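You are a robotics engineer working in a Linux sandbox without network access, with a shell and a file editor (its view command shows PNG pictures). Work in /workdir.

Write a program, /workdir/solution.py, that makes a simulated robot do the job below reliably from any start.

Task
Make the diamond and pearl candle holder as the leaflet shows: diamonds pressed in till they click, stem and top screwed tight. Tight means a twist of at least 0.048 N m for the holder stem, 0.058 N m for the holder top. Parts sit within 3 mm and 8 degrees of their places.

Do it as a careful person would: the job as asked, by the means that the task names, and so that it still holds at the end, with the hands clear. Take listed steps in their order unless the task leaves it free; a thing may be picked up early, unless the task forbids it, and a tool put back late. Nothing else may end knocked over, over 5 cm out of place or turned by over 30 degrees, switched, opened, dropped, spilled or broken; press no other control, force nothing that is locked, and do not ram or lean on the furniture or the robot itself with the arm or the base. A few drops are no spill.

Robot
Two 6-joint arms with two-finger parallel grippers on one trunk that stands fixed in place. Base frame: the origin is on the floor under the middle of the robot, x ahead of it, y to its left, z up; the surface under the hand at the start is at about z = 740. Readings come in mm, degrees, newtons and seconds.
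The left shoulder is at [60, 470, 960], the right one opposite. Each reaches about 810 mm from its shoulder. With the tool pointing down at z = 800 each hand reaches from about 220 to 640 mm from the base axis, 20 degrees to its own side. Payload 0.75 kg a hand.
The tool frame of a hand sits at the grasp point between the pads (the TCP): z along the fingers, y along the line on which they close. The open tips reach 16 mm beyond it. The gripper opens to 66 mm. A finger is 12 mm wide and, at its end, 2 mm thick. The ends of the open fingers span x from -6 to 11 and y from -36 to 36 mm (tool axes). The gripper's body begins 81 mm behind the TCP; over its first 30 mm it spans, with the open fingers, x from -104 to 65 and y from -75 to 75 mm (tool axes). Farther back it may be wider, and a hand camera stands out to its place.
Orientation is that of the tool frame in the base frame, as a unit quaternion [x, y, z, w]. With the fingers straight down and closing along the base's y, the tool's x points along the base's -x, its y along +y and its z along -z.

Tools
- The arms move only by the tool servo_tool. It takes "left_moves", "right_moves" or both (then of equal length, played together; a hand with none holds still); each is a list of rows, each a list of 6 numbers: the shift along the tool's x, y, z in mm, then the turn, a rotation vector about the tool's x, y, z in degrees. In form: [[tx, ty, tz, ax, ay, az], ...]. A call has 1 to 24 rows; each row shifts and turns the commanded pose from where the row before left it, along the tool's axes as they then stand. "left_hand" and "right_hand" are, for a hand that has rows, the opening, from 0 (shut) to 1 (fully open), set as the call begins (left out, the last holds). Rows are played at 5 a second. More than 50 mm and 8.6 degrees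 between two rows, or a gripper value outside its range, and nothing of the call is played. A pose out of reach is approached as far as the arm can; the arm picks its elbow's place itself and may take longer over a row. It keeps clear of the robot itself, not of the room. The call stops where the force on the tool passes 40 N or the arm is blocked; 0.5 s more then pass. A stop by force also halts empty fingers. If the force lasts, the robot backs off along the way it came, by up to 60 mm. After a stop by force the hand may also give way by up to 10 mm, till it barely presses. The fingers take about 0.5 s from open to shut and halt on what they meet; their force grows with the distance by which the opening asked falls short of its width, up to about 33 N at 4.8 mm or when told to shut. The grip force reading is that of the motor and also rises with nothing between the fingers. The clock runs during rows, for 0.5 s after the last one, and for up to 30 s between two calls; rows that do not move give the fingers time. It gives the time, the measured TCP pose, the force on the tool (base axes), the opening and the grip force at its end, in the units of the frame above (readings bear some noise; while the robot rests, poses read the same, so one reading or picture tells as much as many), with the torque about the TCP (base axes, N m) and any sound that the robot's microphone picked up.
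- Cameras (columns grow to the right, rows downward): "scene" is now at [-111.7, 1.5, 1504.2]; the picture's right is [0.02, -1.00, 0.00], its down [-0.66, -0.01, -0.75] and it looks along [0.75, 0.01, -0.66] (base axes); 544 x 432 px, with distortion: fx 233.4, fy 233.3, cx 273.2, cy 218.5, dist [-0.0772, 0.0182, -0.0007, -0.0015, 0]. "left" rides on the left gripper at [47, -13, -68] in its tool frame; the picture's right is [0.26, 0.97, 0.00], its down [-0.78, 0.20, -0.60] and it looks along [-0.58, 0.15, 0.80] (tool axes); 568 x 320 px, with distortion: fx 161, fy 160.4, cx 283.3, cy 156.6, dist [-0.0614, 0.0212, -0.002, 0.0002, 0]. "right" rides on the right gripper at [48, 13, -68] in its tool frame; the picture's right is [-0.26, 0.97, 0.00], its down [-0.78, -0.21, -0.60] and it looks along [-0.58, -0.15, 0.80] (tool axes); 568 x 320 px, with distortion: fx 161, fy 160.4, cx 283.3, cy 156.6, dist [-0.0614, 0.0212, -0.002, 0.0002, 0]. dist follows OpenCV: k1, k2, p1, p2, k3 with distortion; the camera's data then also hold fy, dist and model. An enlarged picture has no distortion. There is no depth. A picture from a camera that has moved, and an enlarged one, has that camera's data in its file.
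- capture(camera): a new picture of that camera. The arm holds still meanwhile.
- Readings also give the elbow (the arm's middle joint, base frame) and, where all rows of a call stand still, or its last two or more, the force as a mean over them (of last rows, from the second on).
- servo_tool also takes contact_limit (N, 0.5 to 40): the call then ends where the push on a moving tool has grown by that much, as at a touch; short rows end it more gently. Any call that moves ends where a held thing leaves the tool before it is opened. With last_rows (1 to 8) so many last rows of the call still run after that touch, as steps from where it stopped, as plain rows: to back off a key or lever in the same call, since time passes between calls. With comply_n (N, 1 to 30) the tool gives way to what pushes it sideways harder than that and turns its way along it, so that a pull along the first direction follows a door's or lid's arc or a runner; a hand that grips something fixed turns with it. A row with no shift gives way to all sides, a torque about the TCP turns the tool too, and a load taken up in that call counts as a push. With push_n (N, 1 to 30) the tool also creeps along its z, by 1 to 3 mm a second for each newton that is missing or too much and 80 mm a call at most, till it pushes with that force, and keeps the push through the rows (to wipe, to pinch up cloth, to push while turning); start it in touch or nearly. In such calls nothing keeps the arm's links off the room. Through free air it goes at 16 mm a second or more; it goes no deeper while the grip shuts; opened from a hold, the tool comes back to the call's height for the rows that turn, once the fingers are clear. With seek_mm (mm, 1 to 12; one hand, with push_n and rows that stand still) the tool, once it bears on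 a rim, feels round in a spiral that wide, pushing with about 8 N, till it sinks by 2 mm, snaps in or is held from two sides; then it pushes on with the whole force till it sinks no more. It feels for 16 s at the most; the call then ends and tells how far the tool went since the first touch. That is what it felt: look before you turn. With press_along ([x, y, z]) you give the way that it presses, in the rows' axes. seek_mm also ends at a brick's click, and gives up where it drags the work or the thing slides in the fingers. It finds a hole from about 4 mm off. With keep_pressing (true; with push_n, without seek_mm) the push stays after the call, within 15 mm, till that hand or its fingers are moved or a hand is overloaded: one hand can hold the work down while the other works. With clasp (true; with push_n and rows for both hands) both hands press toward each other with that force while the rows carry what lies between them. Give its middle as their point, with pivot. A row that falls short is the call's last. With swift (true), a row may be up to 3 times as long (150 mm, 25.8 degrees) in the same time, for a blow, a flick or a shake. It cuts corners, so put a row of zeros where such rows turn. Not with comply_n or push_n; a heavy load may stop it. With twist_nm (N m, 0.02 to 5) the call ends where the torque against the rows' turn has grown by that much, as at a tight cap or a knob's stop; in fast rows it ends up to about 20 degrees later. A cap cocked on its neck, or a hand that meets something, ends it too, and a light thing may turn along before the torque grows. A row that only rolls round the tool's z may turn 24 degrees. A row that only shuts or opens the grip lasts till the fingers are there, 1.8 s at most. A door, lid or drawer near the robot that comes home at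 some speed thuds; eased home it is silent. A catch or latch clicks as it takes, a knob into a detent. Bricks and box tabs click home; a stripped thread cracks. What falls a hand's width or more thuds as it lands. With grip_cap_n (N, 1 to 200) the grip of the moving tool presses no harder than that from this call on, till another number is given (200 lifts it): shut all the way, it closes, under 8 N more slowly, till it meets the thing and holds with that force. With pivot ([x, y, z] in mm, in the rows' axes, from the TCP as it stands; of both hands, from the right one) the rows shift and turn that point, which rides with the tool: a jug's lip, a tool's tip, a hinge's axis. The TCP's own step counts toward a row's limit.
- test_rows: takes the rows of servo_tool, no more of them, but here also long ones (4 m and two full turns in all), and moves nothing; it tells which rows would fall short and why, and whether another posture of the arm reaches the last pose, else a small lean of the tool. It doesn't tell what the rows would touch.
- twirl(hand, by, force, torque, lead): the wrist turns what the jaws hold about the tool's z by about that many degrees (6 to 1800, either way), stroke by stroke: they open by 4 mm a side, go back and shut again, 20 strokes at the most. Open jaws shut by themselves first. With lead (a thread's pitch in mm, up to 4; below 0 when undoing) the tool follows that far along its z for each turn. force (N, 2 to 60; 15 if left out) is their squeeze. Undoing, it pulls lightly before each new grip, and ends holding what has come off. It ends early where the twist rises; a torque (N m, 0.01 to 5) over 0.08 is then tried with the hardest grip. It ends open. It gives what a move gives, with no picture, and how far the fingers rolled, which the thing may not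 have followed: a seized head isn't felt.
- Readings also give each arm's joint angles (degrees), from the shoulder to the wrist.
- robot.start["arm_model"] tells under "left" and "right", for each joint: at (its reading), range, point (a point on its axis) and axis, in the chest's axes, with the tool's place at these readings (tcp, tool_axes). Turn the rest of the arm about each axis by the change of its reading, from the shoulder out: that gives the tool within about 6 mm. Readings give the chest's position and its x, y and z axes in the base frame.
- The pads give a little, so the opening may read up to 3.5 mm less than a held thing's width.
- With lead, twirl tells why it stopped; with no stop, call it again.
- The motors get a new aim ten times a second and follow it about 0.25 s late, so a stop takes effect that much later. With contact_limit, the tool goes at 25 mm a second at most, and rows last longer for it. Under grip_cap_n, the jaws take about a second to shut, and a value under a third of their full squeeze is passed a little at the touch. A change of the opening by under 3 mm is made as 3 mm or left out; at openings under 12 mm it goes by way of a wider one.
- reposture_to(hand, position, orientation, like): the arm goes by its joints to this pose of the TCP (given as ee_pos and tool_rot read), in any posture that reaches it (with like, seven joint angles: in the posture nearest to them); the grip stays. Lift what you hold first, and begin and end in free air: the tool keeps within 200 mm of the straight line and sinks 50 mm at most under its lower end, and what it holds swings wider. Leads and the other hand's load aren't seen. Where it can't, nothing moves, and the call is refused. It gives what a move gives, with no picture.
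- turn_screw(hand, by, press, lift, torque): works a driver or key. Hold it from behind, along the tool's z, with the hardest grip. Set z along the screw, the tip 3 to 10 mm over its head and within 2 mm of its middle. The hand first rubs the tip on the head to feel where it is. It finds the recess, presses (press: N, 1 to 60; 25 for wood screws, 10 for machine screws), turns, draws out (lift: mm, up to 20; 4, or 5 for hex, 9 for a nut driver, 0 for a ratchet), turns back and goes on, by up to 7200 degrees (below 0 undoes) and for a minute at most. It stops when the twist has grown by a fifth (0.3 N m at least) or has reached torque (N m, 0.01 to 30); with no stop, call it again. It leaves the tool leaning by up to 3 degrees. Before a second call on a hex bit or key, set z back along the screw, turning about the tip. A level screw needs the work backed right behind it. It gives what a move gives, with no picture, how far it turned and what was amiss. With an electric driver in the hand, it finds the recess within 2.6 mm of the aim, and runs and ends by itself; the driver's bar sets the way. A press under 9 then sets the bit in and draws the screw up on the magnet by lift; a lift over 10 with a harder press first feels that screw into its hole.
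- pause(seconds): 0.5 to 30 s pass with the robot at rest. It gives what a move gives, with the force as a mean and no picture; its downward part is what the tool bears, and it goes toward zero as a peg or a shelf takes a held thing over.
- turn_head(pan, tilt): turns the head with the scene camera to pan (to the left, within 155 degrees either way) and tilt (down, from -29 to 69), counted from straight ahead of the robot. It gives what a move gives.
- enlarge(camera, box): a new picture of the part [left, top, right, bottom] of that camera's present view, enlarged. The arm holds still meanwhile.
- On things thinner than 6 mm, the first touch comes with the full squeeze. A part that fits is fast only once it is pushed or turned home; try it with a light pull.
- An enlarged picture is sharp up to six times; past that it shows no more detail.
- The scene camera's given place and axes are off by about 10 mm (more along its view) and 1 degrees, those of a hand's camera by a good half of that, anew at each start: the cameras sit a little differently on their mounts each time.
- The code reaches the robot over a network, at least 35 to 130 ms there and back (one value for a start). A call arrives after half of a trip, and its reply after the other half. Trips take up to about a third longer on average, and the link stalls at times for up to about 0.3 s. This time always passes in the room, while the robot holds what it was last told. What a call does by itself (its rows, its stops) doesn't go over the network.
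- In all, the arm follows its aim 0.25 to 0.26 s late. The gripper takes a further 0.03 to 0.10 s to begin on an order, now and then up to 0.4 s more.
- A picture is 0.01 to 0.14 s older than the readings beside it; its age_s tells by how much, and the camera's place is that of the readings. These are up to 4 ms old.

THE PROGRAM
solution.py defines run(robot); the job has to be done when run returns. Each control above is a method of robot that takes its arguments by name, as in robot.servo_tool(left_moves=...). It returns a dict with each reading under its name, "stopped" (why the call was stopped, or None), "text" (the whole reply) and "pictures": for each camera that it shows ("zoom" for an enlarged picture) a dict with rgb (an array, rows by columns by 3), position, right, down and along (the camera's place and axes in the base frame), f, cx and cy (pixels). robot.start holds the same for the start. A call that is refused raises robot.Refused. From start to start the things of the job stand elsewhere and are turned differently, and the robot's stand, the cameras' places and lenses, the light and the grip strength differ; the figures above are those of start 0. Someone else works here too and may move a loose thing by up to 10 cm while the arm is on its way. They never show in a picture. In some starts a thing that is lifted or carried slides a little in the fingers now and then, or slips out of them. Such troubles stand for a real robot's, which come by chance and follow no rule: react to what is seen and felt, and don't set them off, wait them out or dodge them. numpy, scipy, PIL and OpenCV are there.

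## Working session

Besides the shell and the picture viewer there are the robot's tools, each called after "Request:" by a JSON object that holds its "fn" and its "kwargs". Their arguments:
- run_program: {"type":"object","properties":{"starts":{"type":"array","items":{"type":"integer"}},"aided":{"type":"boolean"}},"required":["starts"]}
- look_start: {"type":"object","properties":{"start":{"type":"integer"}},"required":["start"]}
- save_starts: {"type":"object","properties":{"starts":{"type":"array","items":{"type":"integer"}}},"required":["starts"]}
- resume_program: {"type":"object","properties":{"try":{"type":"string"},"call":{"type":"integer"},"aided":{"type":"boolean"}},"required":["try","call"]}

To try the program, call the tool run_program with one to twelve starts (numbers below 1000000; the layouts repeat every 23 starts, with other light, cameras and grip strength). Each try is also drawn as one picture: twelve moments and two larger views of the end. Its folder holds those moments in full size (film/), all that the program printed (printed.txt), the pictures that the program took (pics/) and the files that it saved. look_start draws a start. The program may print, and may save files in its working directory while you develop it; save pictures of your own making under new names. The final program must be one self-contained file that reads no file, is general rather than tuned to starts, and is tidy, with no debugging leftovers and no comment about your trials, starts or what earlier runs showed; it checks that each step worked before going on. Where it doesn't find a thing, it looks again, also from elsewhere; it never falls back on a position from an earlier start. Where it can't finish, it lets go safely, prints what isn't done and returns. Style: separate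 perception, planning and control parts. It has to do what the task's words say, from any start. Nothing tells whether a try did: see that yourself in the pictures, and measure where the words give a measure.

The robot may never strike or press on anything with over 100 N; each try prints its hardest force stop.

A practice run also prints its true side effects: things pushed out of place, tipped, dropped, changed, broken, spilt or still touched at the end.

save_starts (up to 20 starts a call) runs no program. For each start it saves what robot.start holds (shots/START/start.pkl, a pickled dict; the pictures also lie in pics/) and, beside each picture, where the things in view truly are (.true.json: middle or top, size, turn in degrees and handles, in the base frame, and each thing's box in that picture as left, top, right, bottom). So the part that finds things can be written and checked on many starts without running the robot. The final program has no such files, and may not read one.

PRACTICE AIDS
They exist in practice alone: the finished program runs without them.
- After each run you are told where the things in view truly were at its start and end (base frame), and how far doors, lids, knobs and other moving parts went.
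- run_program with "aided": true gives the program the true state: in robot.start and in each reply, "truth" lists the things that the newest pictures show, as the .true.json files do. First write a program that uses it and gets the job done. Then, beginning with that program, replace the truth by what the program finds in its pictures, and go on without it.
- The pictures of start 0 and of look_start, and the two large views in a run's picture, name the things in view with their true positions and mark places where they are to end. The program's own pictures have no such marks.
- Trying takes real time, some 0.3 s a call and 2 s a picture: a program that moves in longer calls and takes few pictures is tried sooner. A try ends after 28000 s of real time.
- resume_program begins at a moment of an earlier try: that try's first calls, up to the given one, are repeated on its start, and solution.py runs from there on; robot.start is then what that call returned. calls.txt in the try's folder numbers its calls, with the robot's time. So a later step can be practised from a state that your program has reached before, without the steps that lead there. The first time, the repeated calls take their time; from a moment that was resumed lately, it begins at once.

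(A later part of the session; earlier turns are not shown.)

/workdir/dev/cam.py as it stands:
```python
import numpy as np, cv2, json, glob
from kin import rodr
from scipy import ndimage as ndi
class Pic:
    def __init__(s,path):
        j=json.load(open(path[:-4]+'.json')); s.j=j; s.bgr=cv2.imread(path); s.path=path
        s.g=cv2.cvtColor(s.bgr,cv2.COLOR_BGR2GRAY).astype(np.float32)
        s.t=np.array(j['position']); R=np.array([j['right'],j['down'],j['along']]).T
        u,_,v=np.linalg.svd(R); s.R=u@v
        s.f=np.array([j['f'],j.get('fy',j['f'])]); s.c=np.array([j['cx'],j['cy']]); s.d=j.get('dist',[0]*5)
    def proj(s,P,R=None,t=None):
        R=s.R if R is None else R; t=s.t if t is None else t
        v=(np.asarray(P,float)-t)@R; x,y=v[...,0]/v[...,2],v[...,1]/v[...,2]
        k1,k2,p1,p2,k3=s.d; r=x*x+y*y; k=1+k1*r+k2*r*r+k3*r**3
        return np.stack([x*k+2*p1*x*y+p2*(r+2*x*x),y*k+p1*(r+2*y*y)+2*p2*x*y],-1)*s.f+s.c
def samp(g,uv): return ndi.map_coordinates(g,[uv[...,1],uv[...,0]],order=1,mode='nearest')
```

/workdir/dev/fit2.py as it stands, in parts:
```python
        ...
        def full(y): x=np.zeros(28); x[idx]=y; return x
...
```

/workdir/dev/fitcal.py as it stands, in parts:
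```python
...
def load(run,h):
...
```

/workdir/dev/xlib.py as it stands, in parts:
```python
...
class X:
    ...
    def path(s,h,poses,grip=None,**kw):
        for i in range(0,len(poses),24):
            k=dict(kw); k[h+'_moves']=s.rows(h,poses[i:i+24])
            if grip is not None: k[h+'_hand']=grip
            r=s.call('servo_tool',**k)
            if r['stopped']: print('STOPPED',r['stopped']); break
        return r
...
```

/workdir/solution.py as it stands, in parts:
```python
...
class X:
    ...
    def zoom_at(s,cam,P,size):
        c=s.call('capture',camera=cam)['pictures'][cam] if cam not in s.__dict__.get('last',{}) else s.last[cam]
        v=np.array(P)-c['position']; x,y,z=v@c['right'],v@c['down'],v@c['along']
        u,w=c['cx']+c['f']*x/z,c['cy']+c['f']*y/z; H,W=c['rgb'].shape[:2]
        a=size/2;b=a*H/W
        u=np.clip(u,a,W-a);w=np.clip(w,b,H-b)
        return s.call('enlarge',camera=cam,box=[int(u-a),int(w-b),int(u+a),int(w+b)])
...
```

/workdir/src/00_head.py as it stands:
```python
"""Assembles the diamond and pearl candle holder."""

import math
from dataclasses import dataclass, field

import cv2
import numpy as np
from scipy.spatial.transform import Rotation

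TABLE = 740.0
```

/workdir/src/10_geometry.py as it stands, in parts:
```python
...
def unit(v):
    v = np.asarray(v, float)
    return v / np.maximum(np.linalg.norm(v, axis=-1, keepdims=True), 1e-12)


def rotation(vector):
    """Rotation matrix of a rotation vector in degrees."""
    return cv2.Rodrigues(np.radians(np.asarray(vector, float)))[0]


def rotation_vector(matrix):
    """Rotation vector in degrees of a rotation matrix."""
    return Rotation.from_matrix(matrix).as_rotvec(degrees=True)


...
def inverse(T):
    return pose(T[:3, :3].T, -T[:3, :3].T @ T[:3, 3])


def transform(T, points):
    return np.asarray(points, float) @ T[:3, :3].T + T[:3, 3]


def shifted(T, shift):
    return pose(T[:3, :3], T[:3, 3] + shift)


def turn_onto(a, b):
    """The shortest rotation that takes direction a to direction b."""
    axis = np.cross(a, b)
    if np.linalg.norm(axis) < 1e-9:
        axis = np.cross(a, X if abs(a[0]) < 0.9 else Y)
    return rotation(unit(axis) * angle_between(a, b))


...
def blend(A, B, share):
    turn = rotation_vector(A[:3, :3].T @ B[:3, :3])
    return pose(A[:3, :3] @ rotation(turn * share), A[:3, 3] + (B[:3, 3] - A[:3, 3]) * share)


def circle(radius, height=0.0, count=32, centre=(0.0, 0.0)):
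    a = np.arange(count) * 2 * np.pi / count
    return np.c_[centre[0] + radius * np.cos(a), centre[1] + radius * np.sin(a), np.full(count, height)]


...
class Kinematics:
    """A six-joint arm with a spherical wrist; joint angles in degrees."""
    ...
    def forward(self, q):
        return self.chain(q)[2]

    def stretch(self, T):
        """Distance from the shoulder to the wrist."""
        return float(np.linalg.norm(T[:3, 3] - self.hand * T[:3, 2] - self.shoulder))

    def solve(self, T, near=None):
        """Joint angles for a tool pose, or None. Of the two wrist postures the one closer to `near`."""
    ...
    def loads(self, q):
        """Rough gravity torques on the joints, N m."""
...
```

```bash
cd /workdir; cat > /tmp/t.py <<'E'
import sys; sys.path.insert(0,'/workdir/dev')
from fitcal import *
res=pickle.load(open('/tmp/cal.pkl','rb'))
for key,(K,ps) in res.items():
    D=np.array([p.Rt.T@(p.t-p.p) for p in ps]); A=np.array([Rot.from_matrix(p.Rt.T@p.R).as_rotvec(True) for p in ps])
    print(key,D.mean(0),D.std(0),A.mean(0),A.std(0))
    M=np.vstack([np.c_[p.Rt,np.eye(3)] for p in ps]); b=np.concatenate([p.t-p.p for p in ps]); c=np.linalg.lstsq(M,b,rcond=None)[0]; print('   ',c,(M@c-b).std())
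E
python3 /tmp/t.py
```

```text
('005_start2', 'left') [ 47.89 -12.8  -67.49] [0.23 0.39 0.16] [-31.12 -23.97  72.48] [0.06 0.05 0.05]
    [ 47.49 -12.56 -67.83  -0.57  -0.15  -0.37] 0.1641463988088317
('005_start2', 'right') [ 47.87  13.27 -68.15] [0.49 0.29 0.26] [-25.63 -33.38 100.83] [0.05 0.05 0.04]
    [ 47.45  12.66 -67.75  -0.43   0.78   0.44] 0.19005031201995495
('005_start7', 'left') [ 47.71 -12.1  -67.38] [0.34 0.21 0.17] [-31.18 -23.95  72.36] [0.04 0.06 0.04]
    [ 47.52 -12.5  -67.47  -0.06   0.55  -0.13] 0.14548189563724753
('005_start7', 'right') [ 46.71  12.8  -68.22] [0.26 0.56 0.21] [-25.72 -33.32 100.7 ] [0.06 0.05 0.05]
    [ 47.59  12.7  -68.01   1.06  -0.02   0.24] 0.13565520618432073
```

```bash
cd /workdir && cat > src/20_vision.py <<'E'
# ======================================================================================
# Perception: pictures and the fitting of shapes to their edges
# ======================================================================================


class View:
    """One picture with its lens and the pose `T` of its camera (x right, y down, z ahead)."""

    def __init__(self, picture, camera, tool=None, joints=None, gap=None):
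        self.camera, self.tool, self.joints, self.gap = camera, tool, joints, gap
        self.rgb = np.asarray(picture["rgb"])
        self.height, self.width = self.rgb.shape[:2]
        self.focal = np.array([picture["f"], picture.get("fy", picture["f"])], float)
        self.centre = np.array([picture["cx"], picture["cy"]], float)
        self.distortion = np.array(picture.get("dist", np.zeros(5)), float)
        axes = np.array([picture["right"], picture["down"], picture["along"]], float).T
        self.stated = pose(Rotation.from_matrix(axes).as_matrix(), picture["position"])
        self.T = self.stated
        self.hand = None

    @cached_property
    def gray(self):
        return cv2.cvtColor(self.rgb, cv2.COLOR_RGB2GRAY).astype(np.float32)

    @cached_property
    def gradient(self):
        smooth = cv2.GaussianBlur(self.gray, (0, 0), 0.9)
        return np.dstack([cv2.Sobel(smooth, cv2.CV_32F, *d, scale=1 / 8) for d in ((1, 0), (0, 1))])

    @cached_property
    def grain(self):
        """Size of the gradients that noise alone makes."""
        return max(float(np.percentile(np.linalg.norm(self.gradient, axis=2), 35)), 0.25)

    @property
    def eye(self):
        return self.T[:3, 3]

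    def project(self, points, T=None):
        T = self.T if T is None else T
        v = (np.asarray(points, float) - T[:3, 3]) @ T[:3, :3]
        depth = np.maximum(v[..., 2], 1.0)
        x, y = np.clip(v[..., 0] / depth, -3, 3), np.clip(v[..., 1] / depth, -3, 3)
        k1, k2, p1, p2, _ = self.distortion
        r = x * x + y * y
        k = 1 + k1 * r + k2 * r * r
        u = x * k + 2 * p1 * x * y + p2 * (r + 2 * x * x)
        w = y * k + p1 * (r + 2 * y * y) + 2 * p2 * x * y
        return np.stack([u, w], -1) * self.focal + self.centre

    def ray(self, pixel):
        """Direction in the base frame of a pixel of an enlarged picture."""
        flat = (np.asarray(pixel, float) - self.centre) / self.focal
        return unit(np.concatenate([flat, np.ones_like(flat[..., :1])], -1) @ self.T[:3, :3].T)

    def on_plane(self, pixel, height):
        ray = self.ray(pixel)
        return self.eye + ray * ((height - self.eye[2]) / ray[..., 2])[..., None]

    def scale(self, point):
        """Pixels per millimetre at a point."""
        return self.focal[0] / max((point - self.eye) @ self.T[:3, 2], 1.0)

    def contains(self, pixels, border=3):
        u, v = pixels[..., 0], pixels[..., 1]
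        return (u >= border) & (v >= border) & (u < self.width - border) & (v < self.height - border)

    def covered(self, points, margin=1.0, behind=True):
        """Which points the camera's own hand hides; with `behind`, also those that have it as backdrop."""
        if self.hand is None:
            return np.zeros(len(points), bool)
        eye, ends = transform(inverse(self.hand), self.eye), transform(inverse(self.hand), points)
        length = np.linalg.norm(ends - eye, axis=1)
        reach = np.full(len(ends), 125.0) if behind else np.minimum(length - 2 * margin - 1, 125.0)
        along = 25 + (reach[:, None] - 25) * np.linspace(0, 1, 40)
        samples = eye + unit(ends - eye)[:, None] * along[..., None]
        return finger_distance(samples, self.gap).min(1) < margin


def sample(image, pixels):
    """Image values at an array of fractional pixel positions."""
    flat = pixels.reshape(-1, pixels.shape[-2], 2).astype(np.float32)
    parts = [cv2.remap(image, flat[i:i + 30000], None, cv2.INTER_LINEAR) for i in range(0, len(flat), 30000)]
    return np.concatenate(parts).reshape(pixels.shape[:-1] + image.shape[2:])


@dataclass
class Rim:
    """A circular edge about a body's z axis, seen from above (`face` 1), below (-1) or both (0)."""

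    radius: float
    height: float
    face: int = 0
    centre: tuple = (0.0, 0.0)
    contrast: int = 0


@dataclass
class Shape:
    """What a thing looks like: the outline of some convex solids and some rims inside it."""

    solids: list
    rims: list = field(default_factory=list)
    contrast: int = 0  # 1 where the outside is known to be the brighter side, -1 the darker
    spacing: float = 1.2

    def contour(self, view, T):
        """Edge points in the body's frame, their pixels, outward normals in the picture and contrasts."""
        eye = transform(inverse(T), view.eye)
        ahead = unit(-eye)
        plane = turn_onto(Z, ahead)[:, :2]

        def flatten(points):
            d = points - eye
            return 1000 * (d @ plane) / np.maximum(d @ ahead, 1.0)[:, None]

        hulls = []
        for corners in self.solids:
            flat = flatten(corners)
            order = cv2.convexHull(flat.astype(np.float32), returnPoints=False)[:, 0]
            hulls.append((corners[order], flat[order]))
        points, tangents, contrast = [], [], []
        for i, (corners, _) in enumerate(hulls):
            sides = np.roll(corners, -1, 0) - corners
            ends = np.cumsum(np.linalg.norm(sides, axis=1))
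            at = np.arange(self.spacing / 2, ends[-1], self.spacing)
            k = np.searchsorted(ends, at)
            P = corners[k] + sides[k] - unit(sides[k]) * (ends[k] - at)[:, None]
            keep = np.ones(len(P), bool)
            for j, (_, flat) in enumerate(hulls):
                if j != i:
                    keep &= ~inside_convex(flat, flatten(P))
            points.append(P[keep])
            tangents.append(unit(sides[k])[keep])
            contrast.append(np.full(keep.sum(), self.contrast))
        for rim in self.rims:
            above = 1 if eye[2] > rim.height else -1
            if rim.face * above >= 0:
                P = circle(rim.radius, rim.height, int(2 * np.pi * rim.radius / self.spacing), rim.centre)
                points.append(P)
                tangents.append(-above * unit(np.cross(Z, P - [*rim.centre, rim.height])))
                contrast.append(np.full(len(P), rim.contrast))
        points, tangents, contrast = np.vstack(points), np.vstack(tangents), np.concatenate(contrast)
        pixels = view.project(transform(T, points))
        along = unit(view.project(transform(T, points + 0.1 * tangents)) - pixels)
        return Contour(points, pixels, np.c_[along[:, 1], -along[:, 0]], contrast)


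def inside_convex(polygon, points):
    sides = np.roll(polygon, -1, 0) - polygon
    d = points[:, None] - polygon
    return (sides[:, 0] * d[..., 1] - sides[:, 1] * d[..., 0] > 0).all(1)


@dataclass
class Contour:
    points: np.ndarray
    pixels: np.ndarray
    normals: np.ndarray
    contrast: np.ndarray

    def __len__(self):
        return len(self.points)

    def where(self, keep):
        return Contour(self.points[keep], self.pixels[keep], self.normals[keep], self.contrast[keep])


def visible_contour(view, shape, T, hidden=None):
    contour = shape.contour(view, T)
    points = transform(T, contour.points)
    keep = view.contains(contour.pixels) & ~(hidden or View.covered)(view, points)
    return contour.where(keep)


def edge_strength(view, pixels, normals, contrast):
    """How clearly the picture changes across the given normals, in units of its grain."""
    g = sample(view.gradient, pixels)
    across = g[..., 0] * normals[..., 0] + g[..., 1] * normals[..., 1]
    along = g[..., 0] * normals[..., 1] - g[..., 1] * normals[..., 0]
    across = np.where(contrast == 0, np.abs(across), across * contrast)
    return np.maximum(across - 1.2 * np.abs(along), 0) / view.grain


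def saturate(strength, half=4.0):
    return strength**2 / (strength**2 + half**2)


def nearest_edges(view, contour, reach):
    """For each contour point the distance in pixels to the likeliest edge, and a weight for it."""
    step = max(0.5, reach / 24)
    offsets = np.arange(-reach - step, reach + 1.5 * step, step)
    pixels = contour.pixels[:, None] + offsets[:, None] * contour.normals[:, None]
    s = edge_strength(view, pixels, contour.normals[:, None], contour.contrast[:, None])
    s *= view.contains(pixels, 2)
    low, mid, high = s[:, :-2], s[:, 1:-1], s[:, 2:]
    merit = np.log1p(mid / 2) * ((mid >= low) & (mid > high)) * np.exp(-0.7 * (offsets[1:-1] / reach) ** 2)
    k, i = merit.argmax(1), np.arange(len(s))
    a, b, c = low[i, k], mid[i, k], high[i, k]
    distance = offsets[k + 1] + step * np.clip(0.5 * (a - c) / np.minimum(a - 2 * b + c, -1e-6), -1, 1)
    return distance, saturate(b) * (merit[i, k] > 0)


def nudged(T, step):
    """A pose turned about its origin (degrees, base axes) and shifted."""
    return pose(rotation(step[:3]) @ T[:3, :3], T[:3, 3] + step[3:])


def difference(T, origin):
    """The step that `nudged` needs to take `origin` to `T`."""
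    return np.r_[rotation_vector(T[:3, :3] @ origin[:3, :3].T), T[:3, 3] - origin[:3, 3]]


@dataclass
class Fit:
    T: np.ndarray
    support: float  # share of the visible contour that lies on an edge
    information: np.ndarray
    count: int


def fit_shape(views, shape, T, spread, reaches=(3, 2, 1.2, 0.8), hidden=None, prior=None):
    """Moves a shape onto the edges in some views.

    `spread` tells how far it may stray from `prior` (or `T`): three angles and three distances, base axes.
    `reaches` are the search distances, in mm, of the successive rounds.
    """
    prior = T if prior is None else prior
    stiffness = np.diag(1 / np.asarray(spread, float) ** 2)
    information, support, count = np.zeros((6, 6)), 0.0, 0
    for reach in reaches:
        rows, gaps, weights, tolerances = [], [], [], []
        for view in views:
            contour = visible_contour(view, shape, T, hidden)
            if len(contour) < 6:
                continue
            scale = view.scale(T[:3, 3])
            distance, weight = nearest_edges(view, contour, max(reach * scale, 2.0))
            points = transform(T, contour.points)
            slope = np.stack([((view.project(points + 0.05 * e) - contour.pixels) * contour.normals).sum(1) / 0.05
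                              for e in (X, Y, Z)], 1)
            tolerance = max(reach * scale / 3, 0.6)
            rows.append(np.c_[np.radians(np.cross(points - T[:3, 3], slope)), slope])
            gaps.append(distance)
            weights.append(weight / max(0.25 * scale, 0.5) ** 2)
            tolerances.append(np.full(len(contour), tolerance))
            support_here = weight * (np.abs(distance) < 1.5 * tolerance)
            support, count = (0.0, 0) if len(rows) == 1 else (support, count)
            support, count = support + support_here.sum(), count + len(contour)
        if not rows:
            return Fit(T, 0.0, np.zeros((6, 6)), 0)
        J, gap, weight, tolerance = np.vstack(rows), *map(np.concatenate, (gaps, weights, tolerances))
        offset, step = difference(T, prior), np.zeros(6)
        for widen in (3, 2, 1.4, 1, 1):
            w = weight / (1 + ((gap - J @ step) / (widen * tolerance)) ** 2) ** 2
            information = (J.T * w) @ J
            step = np.linalg.solve(information + stiffness, (J.T * w) @ gap - stiffness @ offset)
        T = nudged(T, step)
    return Fit(T, support / count, information, count)


def best_shift(view, contour, reach, count=10):
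    """The shift of a contour within `reach` pixels that best meets the edges, and its score."""
    step = max(reach / count, 1.0)
    axis = np.arange(-reach, reach + step / 2, step)
    shifts = np.stack(np.meshgrid(axis, axis), -1).reshape(-1, 2)
    scores = np.zeros(len(shifts))
    line = np.arange(-1.5 * reach - step, 1.5 * reach + step + 1, 0.5)
    pixels = contour.pixels[:, None] + line[:, None] * contour.normals[:, None]
    s = edge_strength(view, pixels, contour.normals[:, None], contour.contrast[:, None])
    s = cv2.dilate(np.log1p(s / 2).astype(np.float32), np.ones((1, 2 * int(step) + 1), np.uint8))
    index = np.rint((contour.normals @ shifts.T - line[0]) / 0.5).astype(int)
    scores = np.take_along_axis(s, index, 1).mean(0)
    return shifts[scores.argmax()], float(scores.max())
E
cat > src/15_hand.py <<'E'
# ======================================================================================
# The hand's own shape, in its tool frame
# ======================================================================================

OPENING = 66.0
TIP = 16.0
# Cross sections of a finger: z, its span in x and its thickness.
FINGER = np.array([
    (-81.0, -24.0, 24.0, 20.0),
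    (-58.0, -30.0, 30.0, 21.0),
    (-45.0, -28.0, 28.0, 19.0),
    (-10.0, -14.0, 14.0, 8.0),
    (TIP, -5.0, 5.0, 1.5),
])


def finger_distance(points, gap):
    """Approximate signed distance of points from the nearer finger."""
    x, y, z = points[..., 0], np.abs(points[..., 1]) - gap / 2, points[..., 2]
    low, high, thick = (np.interp(z, FINGER[:, 0], FINGER[:, k]) for k in (1, 2, 3))
    excess = np.stack([0.94 * np.maximum(low - x, x - high), np.maximum(-y, 0.96 * (y - thick)),
                       np.maximum(z - TIP, FINGER[0, 0] - z)])
    return np.linalg.norm(np.maximum(excess, 0), axis=0) + np.minimum(excess.max(0), 0)
E
cat > src/50_arm.py <<'E'
# ======================================================================================
# Control: the arms
# ======================================================================================


class Arm:
    """One arm, commanded in true poses: it makes up for its joints' offsets, sag and friction."""

    # How far a joint trails its command, in degrees: per N m of load, and in its direction of travel.
    SAG = np.array([0.0, 0.15, 0.09, 0.0, 0.0, 0.0])
    DRAG = np.array([0.15, 0.8, 0.35, 0.15, 0.15, 0.15])

    def __init__(self, robot, side):
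        self.robot, self.side = robot, side
        self.sign = 1 if side == "left" else -1
        self.kinematics = Kinematics(robot.start["arm_model"][side], np.array([0, 0, CHEST]))
        self.offsets = np.zeros(6)
        self.trim = np.zeros((2, 6))
        self.take(robot.start)
        self.command = self.read_pose

    def take(self, reply):
        """Takes over the readings of a reply."""
        name = self.side + "_"
        self.reply = reply
        self.read_pose = pose(Rotation.from_quat(reply[name + "tool_rot"]).as_matrix(), reply[name + "ee_pos"])
        self.read_joints = np.array(reply[name + "joint angles"])[Kinematics.JOINTS]
        self.gap = reply[name + "finger_gap"]
        self.force = np.array(reply.get(name + "mean force", reply[name + "force"]))
        return reply

    def corrected(self, read_pose, read_joints, offsets):
        k = self.kinematics
        return k.forward(read_joints + offsets) @ inverse(k.forward(read_joints)) @ read_pose

    @property
    def pose(self):
        return self.corrected(self.read_pose, self.read_joints, self.offsets)

    @property
    def joints(self):
        rough = self.read_joints + self.offsets
        fine = self.kinematics.solve(self.pose, rough)
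        return fine if fine is not None and np.abs(fine - rough).max() < 0.5 else rough

    def lead(self, q, way):
        """What to add to the joints' command so that they come to rest at q when travelling that way."""
        trim = (self.trim[0] * (1 - way) + self.trim[1] * (1 + way)) / 2
        return way * self.DRAG - self.SAG * self.kinematics.loads(q) + trim

    def rows_to(self, target):
        """Rows that take the commanded pose to `target`, rounded as the robot rounds them."""
        step = inverse(self.command) @ target
        count = math.ceil(max(np.linalg.norm(step[:3, 3]) / 48, np.linalg.norm(rotation_vector(step[:3, :3])) / 8.2, 1))
        rows = []
        for left in range(count, 0, -1):
            step = inverse(self.command) @ blend(self.command, target, 1 / left)
            row = np.round(np.r_[step[:3, 3], rotation_vector(step[:3, :3])], 1)
            self.command = self.command @ pose(rotation(row[3:]), row[:3])
            rows.append(row.tolist())
        return rows

    def play(self, rows, gap=None, **options):
        """Plays rows, in as many calls as it takes, until one is stopped."""
        if gap is not None:
            options[self.side + "_hand"] = float(np.clip(gap / OPENING, 0, 1))
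        for i in range(0, len(rows), 24):
            reply = self.take(self.robot.servo_tool(**{self.side + "_moves": rows[i:i + 24]}, **options))
            if reply["stopped"]:
                self.guess_command()
                break
        return reply

    def guess_command(self):
        """Where the robot has changed the commanded pose by itself."""
        self.command = self.read_pose

    def follow(self, path, gap=None, rest=0, **options):
        """Goes through joint angles, one row each, and learns how far the joints trailed."""
        rows, before, way = [], self.joints, np.zeros(6)
        overall = np.clip((path[-1] - before) / 0.08, -1, 1)
        for q in path:
            way = np.where(np.abs(q - before) > 0.08, np.sign(q - before), np.where(way != 0, way, overall))
            rows += self.rows_to(self.kinematics.forward(q - self.offsets + self.lead(q, way)))
            before = q
        reply = self.play(rows + [[0.0] * 6] * rest, gap, **options)
        self.last = (path[-1], way, self.joints - path[-1], self.trim.copy(), self.kinematics.loads(path[-1]))
        if not reply["stopped"]:
            error = np.clip(path[-1] - self.joints, -0.6, 0.6)
            for k, share in enumerate(((1 - way) / 2, (1 + way) / 2)):
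                self.trim[k] += 0.7 * error * np.maximum(share, 0.3)
        return reply

    def line(self, target, step):
        """Joint angles along the straight way to a pose, `step` mm apart."""
        start, q, path = self.pose, self.joints, []
        turn = np.linalg.norm(rotation_vector(start[:3, :3].T @ target[:3, :3]))
        count = math.ceil(max(np.linalg.norm(target[:3, 3] - start[:3, 3]) / step, turn / min(step, 6), 1))
        for k in range(1, count + 1):
            q = self.kinematics.solve(blend(start, target, k / count), q)
            path.append(q)
        return path

    def synchronise(self):
        """Makes the commanded pose known again; only in free air."""
        q = self.joints
        self.command = self.kinematics.forward(q - self.offsets + self.lead(q, np.zeros(6)))
        self.take(self.robot.reposture_to(
            hand=self.side, position=self.command[:3, 3].tolist(),
            orientation=Rotation.from_matrix(self.command[:3, :3]).as_quat().tolist()))
E
cat >> src/00_head.py <<'E'
CHEST = 960.0
E
sed -i 's/^from dataclasses.*/&\nfrom functools import cached_property/' src/00_head.py
cat > dev/xb.sh <<'E'
#!/bin/bash
# build an experiment on top of src (without the task's run)
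cd /workdir; cat $(ls src/*.py | grep -v 90_) dev/devlib.py "$1" > solution.py; python3 -m py_compile solution.py
E
chmod +x dev/xb.sh
cat > dev/devlib.py <<'E'
import pickle
np.set_printoptions(precision=2,suppress=True,linewidth=200)
DOWN=np.diag([-1.,1,-1])
def ori(yaw=0,pitch=0,roll=0): return rotation([0,0,yaw])@DOWN@rotation([0,pitch,0])@rotation([roll,0,0])
_out=None
def P(*a):
    global _out
    if _out is None: _out=open('o.txt','w')
    print(*a,file=_out,flush=True)
E
cat > dev/e5.py <<'E'
def run(robot):
    rng=np.random.default_rng(0); D=[]
    arms=[Arm(robot,h) for h in('left','right')]
    for a in arms: a.synchronise()
    arms[1].follow(arms[1].line(pose(ori(),[300,-450,980]),30))
    for a in arms:
        for i in range(14):
            while 1:
                T=pose(ori(rng.uniform(-90,90),rng.uniform(-40,5),rng.uniform(-10,10)),[rng.uniform(300,600),a.sign*rng.uniform(0,400),rng.uniform(870,890)])
                q=a.kinematics.solve(T)
                if q is not None and q[4]>25 and a.kinematics.stretch(shifted(T,[0,0,30]))<590 and abs(q[5])<150: break
            q0=a.joints; q1=a.kinematics.solve(shifted(T,[0,0,30])); n=int(abs(q1-q0).max()/4)+2
            a.follow([q0+(q1-q0)*k/n for k in range(1,n+1)],rest=1); D.append((0,)+a.last)
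            e=[a.pose[:3,3]-T[:3,3]-[0,0,30]]
            for k,h in enumerate((12,4,0,0,0)):
                a.follow(a.line(shifted(T,[0,0,h]),3),rest=1); e.append(a.pose[:3,3]-T[:3,3]-[0,0,h]); D.append((k+1,)+a.last)
            P(a.side,*[v.round(1) for v in e],rotation_vector(a.pose[:3,:3]@T[:3,:3].T))
            a.follow(a.line(shifted(T,[0,0,30]),10),rest=1); D.append((6,)+a.last)
        a.follow(a.line(pose(ori(),[300,450*a.sign,980]),30))
    pickle.dump(D,open('d.pkl','wb'))
E
dev/xb.sh dev/e5.py
```

```text
(no output)
```

Request:
{"fn": "run_program", "kwargs": {"starts": [2]}}

```text
start 2: the program ran to its end; ended at 390 s after 213 calls; force stops 0; side effects: none; picture: runs/008_start2/film.png
truly, at the start (base frame, mm): holder foot middle [556.0, -10.0, 749.0], turned 133.0 degrees; large white pearl middle [495.0, -126.0, 751.0], turned 15.0 degrees; large pink pearl middle [600.0, -304.0, 762.0], turned 150.0 degrees; large white pearl middle [443.0, -329.0, 762.0], turned -2.0 degrees; pearl band middle [531.0, -312.0, 759.0], turned 88.0 degrees; votive candle middle [510.0, -379.0, 767.0], turned -112.0 degrees; large diamond middle [518.0, 331.0, 750.0], turned 153.0 degrees; large diamond middle [465.0, 170.0, 761.0], turned -90.0 degrees; large diamond middle [465.0, 118.0, 761.0], turned -90.0 degrees; large diamond middle [533.0, 278.0, 750.0], turned -50.0 degrees; large diamond middle [382.0, 137.0, 750.0], turned 90.0 degrees; large diamond middle [515.0, 118.0, 761.0], turned -90.0 degrees; holder stem middle [575.0, 170.0, 793.0], turned -90.0 degrees; holder top middle [593.0, -195.0, 776.0], turned -90.0 degrees; pearl stand middle [535.0, -250.0, 750.0], turned -90.0 degrees; diamond stand middle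 [520.0, 170.0, 747.0], turned -90.0 degrees
truly, at the end (base frame, mm): holder foot middle [556.0, -10.0, 749.0], turned 133.0 degrees; large white pearl middle [495.0, -126.0, 751.0], turned 15.0 degrees; large pink pearl middle [600.0, -304.0, 762.0], turned 150.0 degrees; large white pearl middle [443.0, -329.0, 762.0], turned -2.0 degrees; pearl band middle [531.0, -312.0, 759.0], turned 88.0 degrees; votive candle middle [510.0, -379.0, 767.0], turned -112.0 degrees; large diamond middle [518.0, 331.0, 750.0], turned 153.0 degrees; large diamond middle [465.0, 170.0, 761.0], turned -90.0 degrees; large diamond middle [465.0, 118.0, 761.0], turned -90.0 degrees; large diamond middle [533.0, 278.0, 750.0], turned -50.0 degrees; large diamond middle [382.0, 137.0, 750.0], turned 90.0 degrees; large diamond middle [515.0, 118.0, 761.0], turned -90.0 degrees; holder stem middle [575.0, 170.0, 793.0], turned -90.0 degrees; holder top middle [593.0, -195.0, 776.0], turned -90.0 degrees; pearl stand middle [535.0, -250.0, 750.0], turned -90.0 degrees; diamond stand middle [520.0, 170.0, 747.0], turned -90.0 degrees
```

```bash
cd /workdir; d=$(ls -d runs/* | tail -1); cat $d/o.txt; cat > /tmp/t.py <<E
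import pickle,numpy as np
np.set_printoptions(precision=3,suppress=True,linewidth=200)
D=pickle.load(open('$d/d.pkl','rb'))
SAG = np.array([0.0, 0.15, 0.09, 0.0, 0.0, 0.0]); DRAG = np.array([0.15, 0.8, 0.35, 0.15, 0.15, 0.15])
for ks in((0,),(1,2,3,6)):
 for j in range(6):
    A=[];b=[]
    for k,q,way,err,trim,ld in D:
        if k in ks and abs(way[j])==1:
            lead=way*DRAG-SAG*ld+(trim[0]*(1-way)+trim[1]*(1+way))/2
            A.append([1,ld[j],way[j],way[j]*abs(ld[j])]); b.append(lead[j]-err[j])
    A=np.array(A);b=np.array(b); c=np.linalg.lstsq(A,b,rcond=None)[0]; print(ks,j,c,(A@c-b).std().round(3),len(b),A[:,1].min().round(1),A[:,1].max().round(1))
E
python3 /tmp/t.py
```

```text
left [-0.4 -0.2  1.4] [ 0.3  1.3 -2.8] [-0.7  0.3 -0.1] [-0.9 -0.5 -0.1] [-0.6 -0.  -0.7] [ 0.3 -0.2  0.1] [-0.05  0.08  0.08]
left [-0.1  1.4  1.7] [-0.2  0.1  1.1] [0.5 0.5 0.2] [ 0.4 -1.   0.7] [ 0.6  1.  -0.4] [-0.4 -0.3 -0.7] [-0.04  0.22  0.24]
left [-0.1 -0.4 -0.2] [-1.3  0.6 -2. ] [-0.6  0.7 -0.5] [-0.3  0.  -0.4] [ 0.5 -0.8  0.8] [ 0.  -0.1  0.6] [-0.21  0.01  0.04]
left [-0.3 -0.2 -0.4] [ 0.   0.6 -1. ] [-0.1  0.4  0.1] [-0.3 -0.1 -0.4] [ 0.5 -0.7  1. ] [ 0.7 -0.9  0.8] [-0.15 -0.14  0.07]
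left [0.7 0.4 2.7] [ 0.1  0.5 -0.1] [-0.4 -0.4  2.3] [-0.6 -0.7 -0.2] [-0.3 -0.1 -0.2] [ 0.  -0.  -0.3] [ 0.15  0.07 -0.12]
left [-0.4 -0.3  0.5] [ 0.8 -0.5 -0.6] [-0.   0.4  0.1] [ 0.5 -0.  -0.3] [-0.4  0.1 -0.6] [ 0.2 -0.2 -0.1] [-0.19  0.07 -0.07]
left [1.7 0.3 2. ] [ 0.3  1.8 -3.5] [ 0.4 -0.4  0.3] [-0.7  0.1  0.2] [ 0.3  0.3 -0. ] [-0.4  0.4  1.3] [-0.16 -0.22 -0.08]
left [-0.2  0.2  0.8] [ 1.5  0.5 -0.2] [-0.5 -0.3 -0.5] [-0.5  0.2  0.6] [-0.1  0.3 -0.7] [-0.   0.2 -0.7] [ 0.16  0.18 -0.03]
left [-1.3 -1.3  3.2] [-0.3 -0.5  0.5] [-0.4 -0.4  1.1] [ 0.5 -0.1  0.6] [-0.6 -0.1 -1.6] [ 0.1 -0.3  0.5] [-0.04  0.34 -0.09]
left [-0.5 -1.9  0.1] [ 0.4 -1.   1.3] [-0.6 -0.3 -0.3] [-0.2 -0.6 -0.1] [ 0.4 -0.1 -1. ] [-0.5  0.7 -1.3] [ 0.02  0.15 -0.04]
left [0.7 1.1 1.7] [ 0.7 -0.4 -2.8] [ 0.1 -0.1  1.2] [ 0.2 -0.5  0.7] [ 0.3  0.6 -0. ] [0.8 0.1 0.3] [ 0.16 -0.07  0.09]
left [ 0.2 -0.4  0.5] [-0.1 -0.4  1. ] [0.3 0.1 0.2] [-0.6  0.4 -1.2] [ 0.1 -0.6  0.1] [-0.8 -0.4  0.2] [-0.03  0.16  0.05]
left [ 0.2 -0.2  0.8] [ 0.7 -0.6  0.7] [-0.7 -0.1  0.9] [-0.1 -0.7  0.4] [ 0.8 -0.  -1.1] [ 1.3 -1.   2.3] [ 0.13 -0.16  0.17]
left [0.2 2.6 0.7] [ 0.3  0.  -0. ] [-0.7 -0.8 -0.8] [-0.4 -0.4 -1.9] [ 0.1  0.5 -1.6] [-0.3  0.3  0.7] [ 0.05 -0.07 -0.09]
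right [-0.2  0.9 -0.1] [-0.4 -1.5 -2. ] [ 0.6 -1.7 -0.1] [ 0.  -1.1 -1.8] [0.8 0.7 1.7] [ 0.3 -0.8 -0.4] [-0.23 -0.08  0.04]
right [-0.3  0.1 -0.2] [-0.6  0.8 -0.9] [0.2 0.1 1.3] [-0.5 -0.2 -0.2] [-0.3 -0.1 -0.2] [ 0.6  0.8 -0. ] [ 0.3  -0.13 -0.24]
right [-0.6 -1.1 -0.3] [-0. -1. -1.] [-0.7  0.3 -0. ] [-0.2 -0.1 -0.2] [ 0.3 -0.4 -0.3] [-0.4  0.3 -0. ] [0.01 0.27 0.15]
right [-0.3  1.6  5.1] [0.4 0.8 1.2] [ 0.2 -0.4 -0. ] [ 0.  -0.7 -0.8] [0.3 0.6 0.1] [0.7 0.2 0.4] [ 0.2  -0.36 -0.45]
right [ 0.  -0.5  2.1] [ 1.3  0.1 -1.9] [-0.3  0.6 -0.9] [-0.5  0.3 -0.1] [ 0.9 -0.8 -0.1] [ 1.  -1.1 -0.1] [ 0.11 -0.18  0.12]
right [ 0.7  0.1 -0.7] [0.  0.8 1.2] [0.3 0.4 1.3] [-1.  -0.2 -0.1] [-0.3 -0.5 -0.2] [0.2 1.  0.2] [ 0.34 -0.01 -0.05]
right [ 0.2 -2.2  0.8] [ 0.8  0.1 -1.2] [-0.2  0.6  0.7] [-0.3  0.4 -0.2] [-0.4 -0.7 -0.8] [-0.2 -0.6 -0.5] [-0.22  0.33 -0.3 ]
right [0.9 0.8 4. ] [ 0.3 -0.   1.1] [ 0.3 -0.1  2.5] [-0.7 -0.7 -0.7] [-0.3 -0.2 -1.9] [-0.5 -0.1 -1.7] [-0.11  0.06  0.18]
right [0.  0.8 1.3] [0.3 0.4 1.1] [-0.1 -0.3  0.5] [-1.1 -1.4 -2.7] [-0.1  0.1 -1.9] [0.2 0.1 0.3] [ 0.05 -0.02 -0.02]
right [0.5 0.9 1.3] [ 1.4 -0.   1.5] [ 0.7 -0.3  0. ] [-0.2  0.7 -0.1] [0.2 1.  1.4] [0.6 0.4 0.5] [ 0.13 -0.14  0.15]
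right [-0.2 -1.2  1. ] [-0.1  0.2 -0.1] [-0.4  0.1 -0.7] [ 0.3 -0.7  0.1] [ 0.7 -0.6 -0.6] [ 0.9 -0.5 -0.6] [-0.27  0.01  0.1 ]
right [-4.3  2.5  1.5] [0.2 0.1 1.4] [ 0.7 -0.9 -0.1] [ 1.2 -1.4 -0.7] [-0.5 -0.3 -3.3] [ 0.4  0.4 -0.7] [-0.2   0.21  0.41]
right [ 1.1 -0.5  2.1] [-1.   0.1 -2.6] [-0.5  0.  -0.7] [-1.  -0.1 -0. ] [-0.8 -0.4 -0. ] [ 1.8 -0.3  1.3] [-0.24 -0.26  0.52]
right [-1.7  0.1 -0.3] [-0.6  0.2  1.1] [-0.4  0.1 -1.6] [0.3 1.  0.8] [0.4 0.3 0.6] [-0.6 -0.   0.3] [ 0.14 -0.01 -0.29]
(0,) 0 [-0.041  0.     0.134  0.   ] 0.119 28 0.0 0.0
(0,) 1 [-0.029 -0.136  0.159  0.076] 0.131 28 3.1 10.0
(0,) 2 [-0.654  0.046  1.541 -0.316] 0.167 28 3.0 4.1
(0,) 3 [ 0.121 -0.378  0.043  0.583] 0.162 28 -0.3 0.5
(0,) 4 [-0.014 -0.305  0.172 -0.205] 0.161 28 -0.3 0.4
(0,) 5 [-0.11   0.     0.243  0.   ] 0.202 28 0.0 0.0
(1, 2, 3, 6) 0 [0.003 0.    0.17  0.   ] 0.073 31 0.0 0.0
(1, 2, 3, 6) 1 [-0.037 -0.136  0.178  0.078] 0.141 110 3.1 10.0
(1, 2, 3, 6) 2 [-0.236 -0.053  0.59  -0.054] 0.22 108 2.7 4.1
(1, 2, 3, 6) 3 [-0.012 -0.684  0.165 -0.331] 0.166 93 -0.3 0.5
(1, 2, 3, 6) 4 [-0.023 -0.587  0.199 -0.044] 0.238 111 -0.3 0.4
(1, 2, 3, 6) 5 [0.028 0.    0.172 0.   ] 0.244 98 0.0 0.0
```

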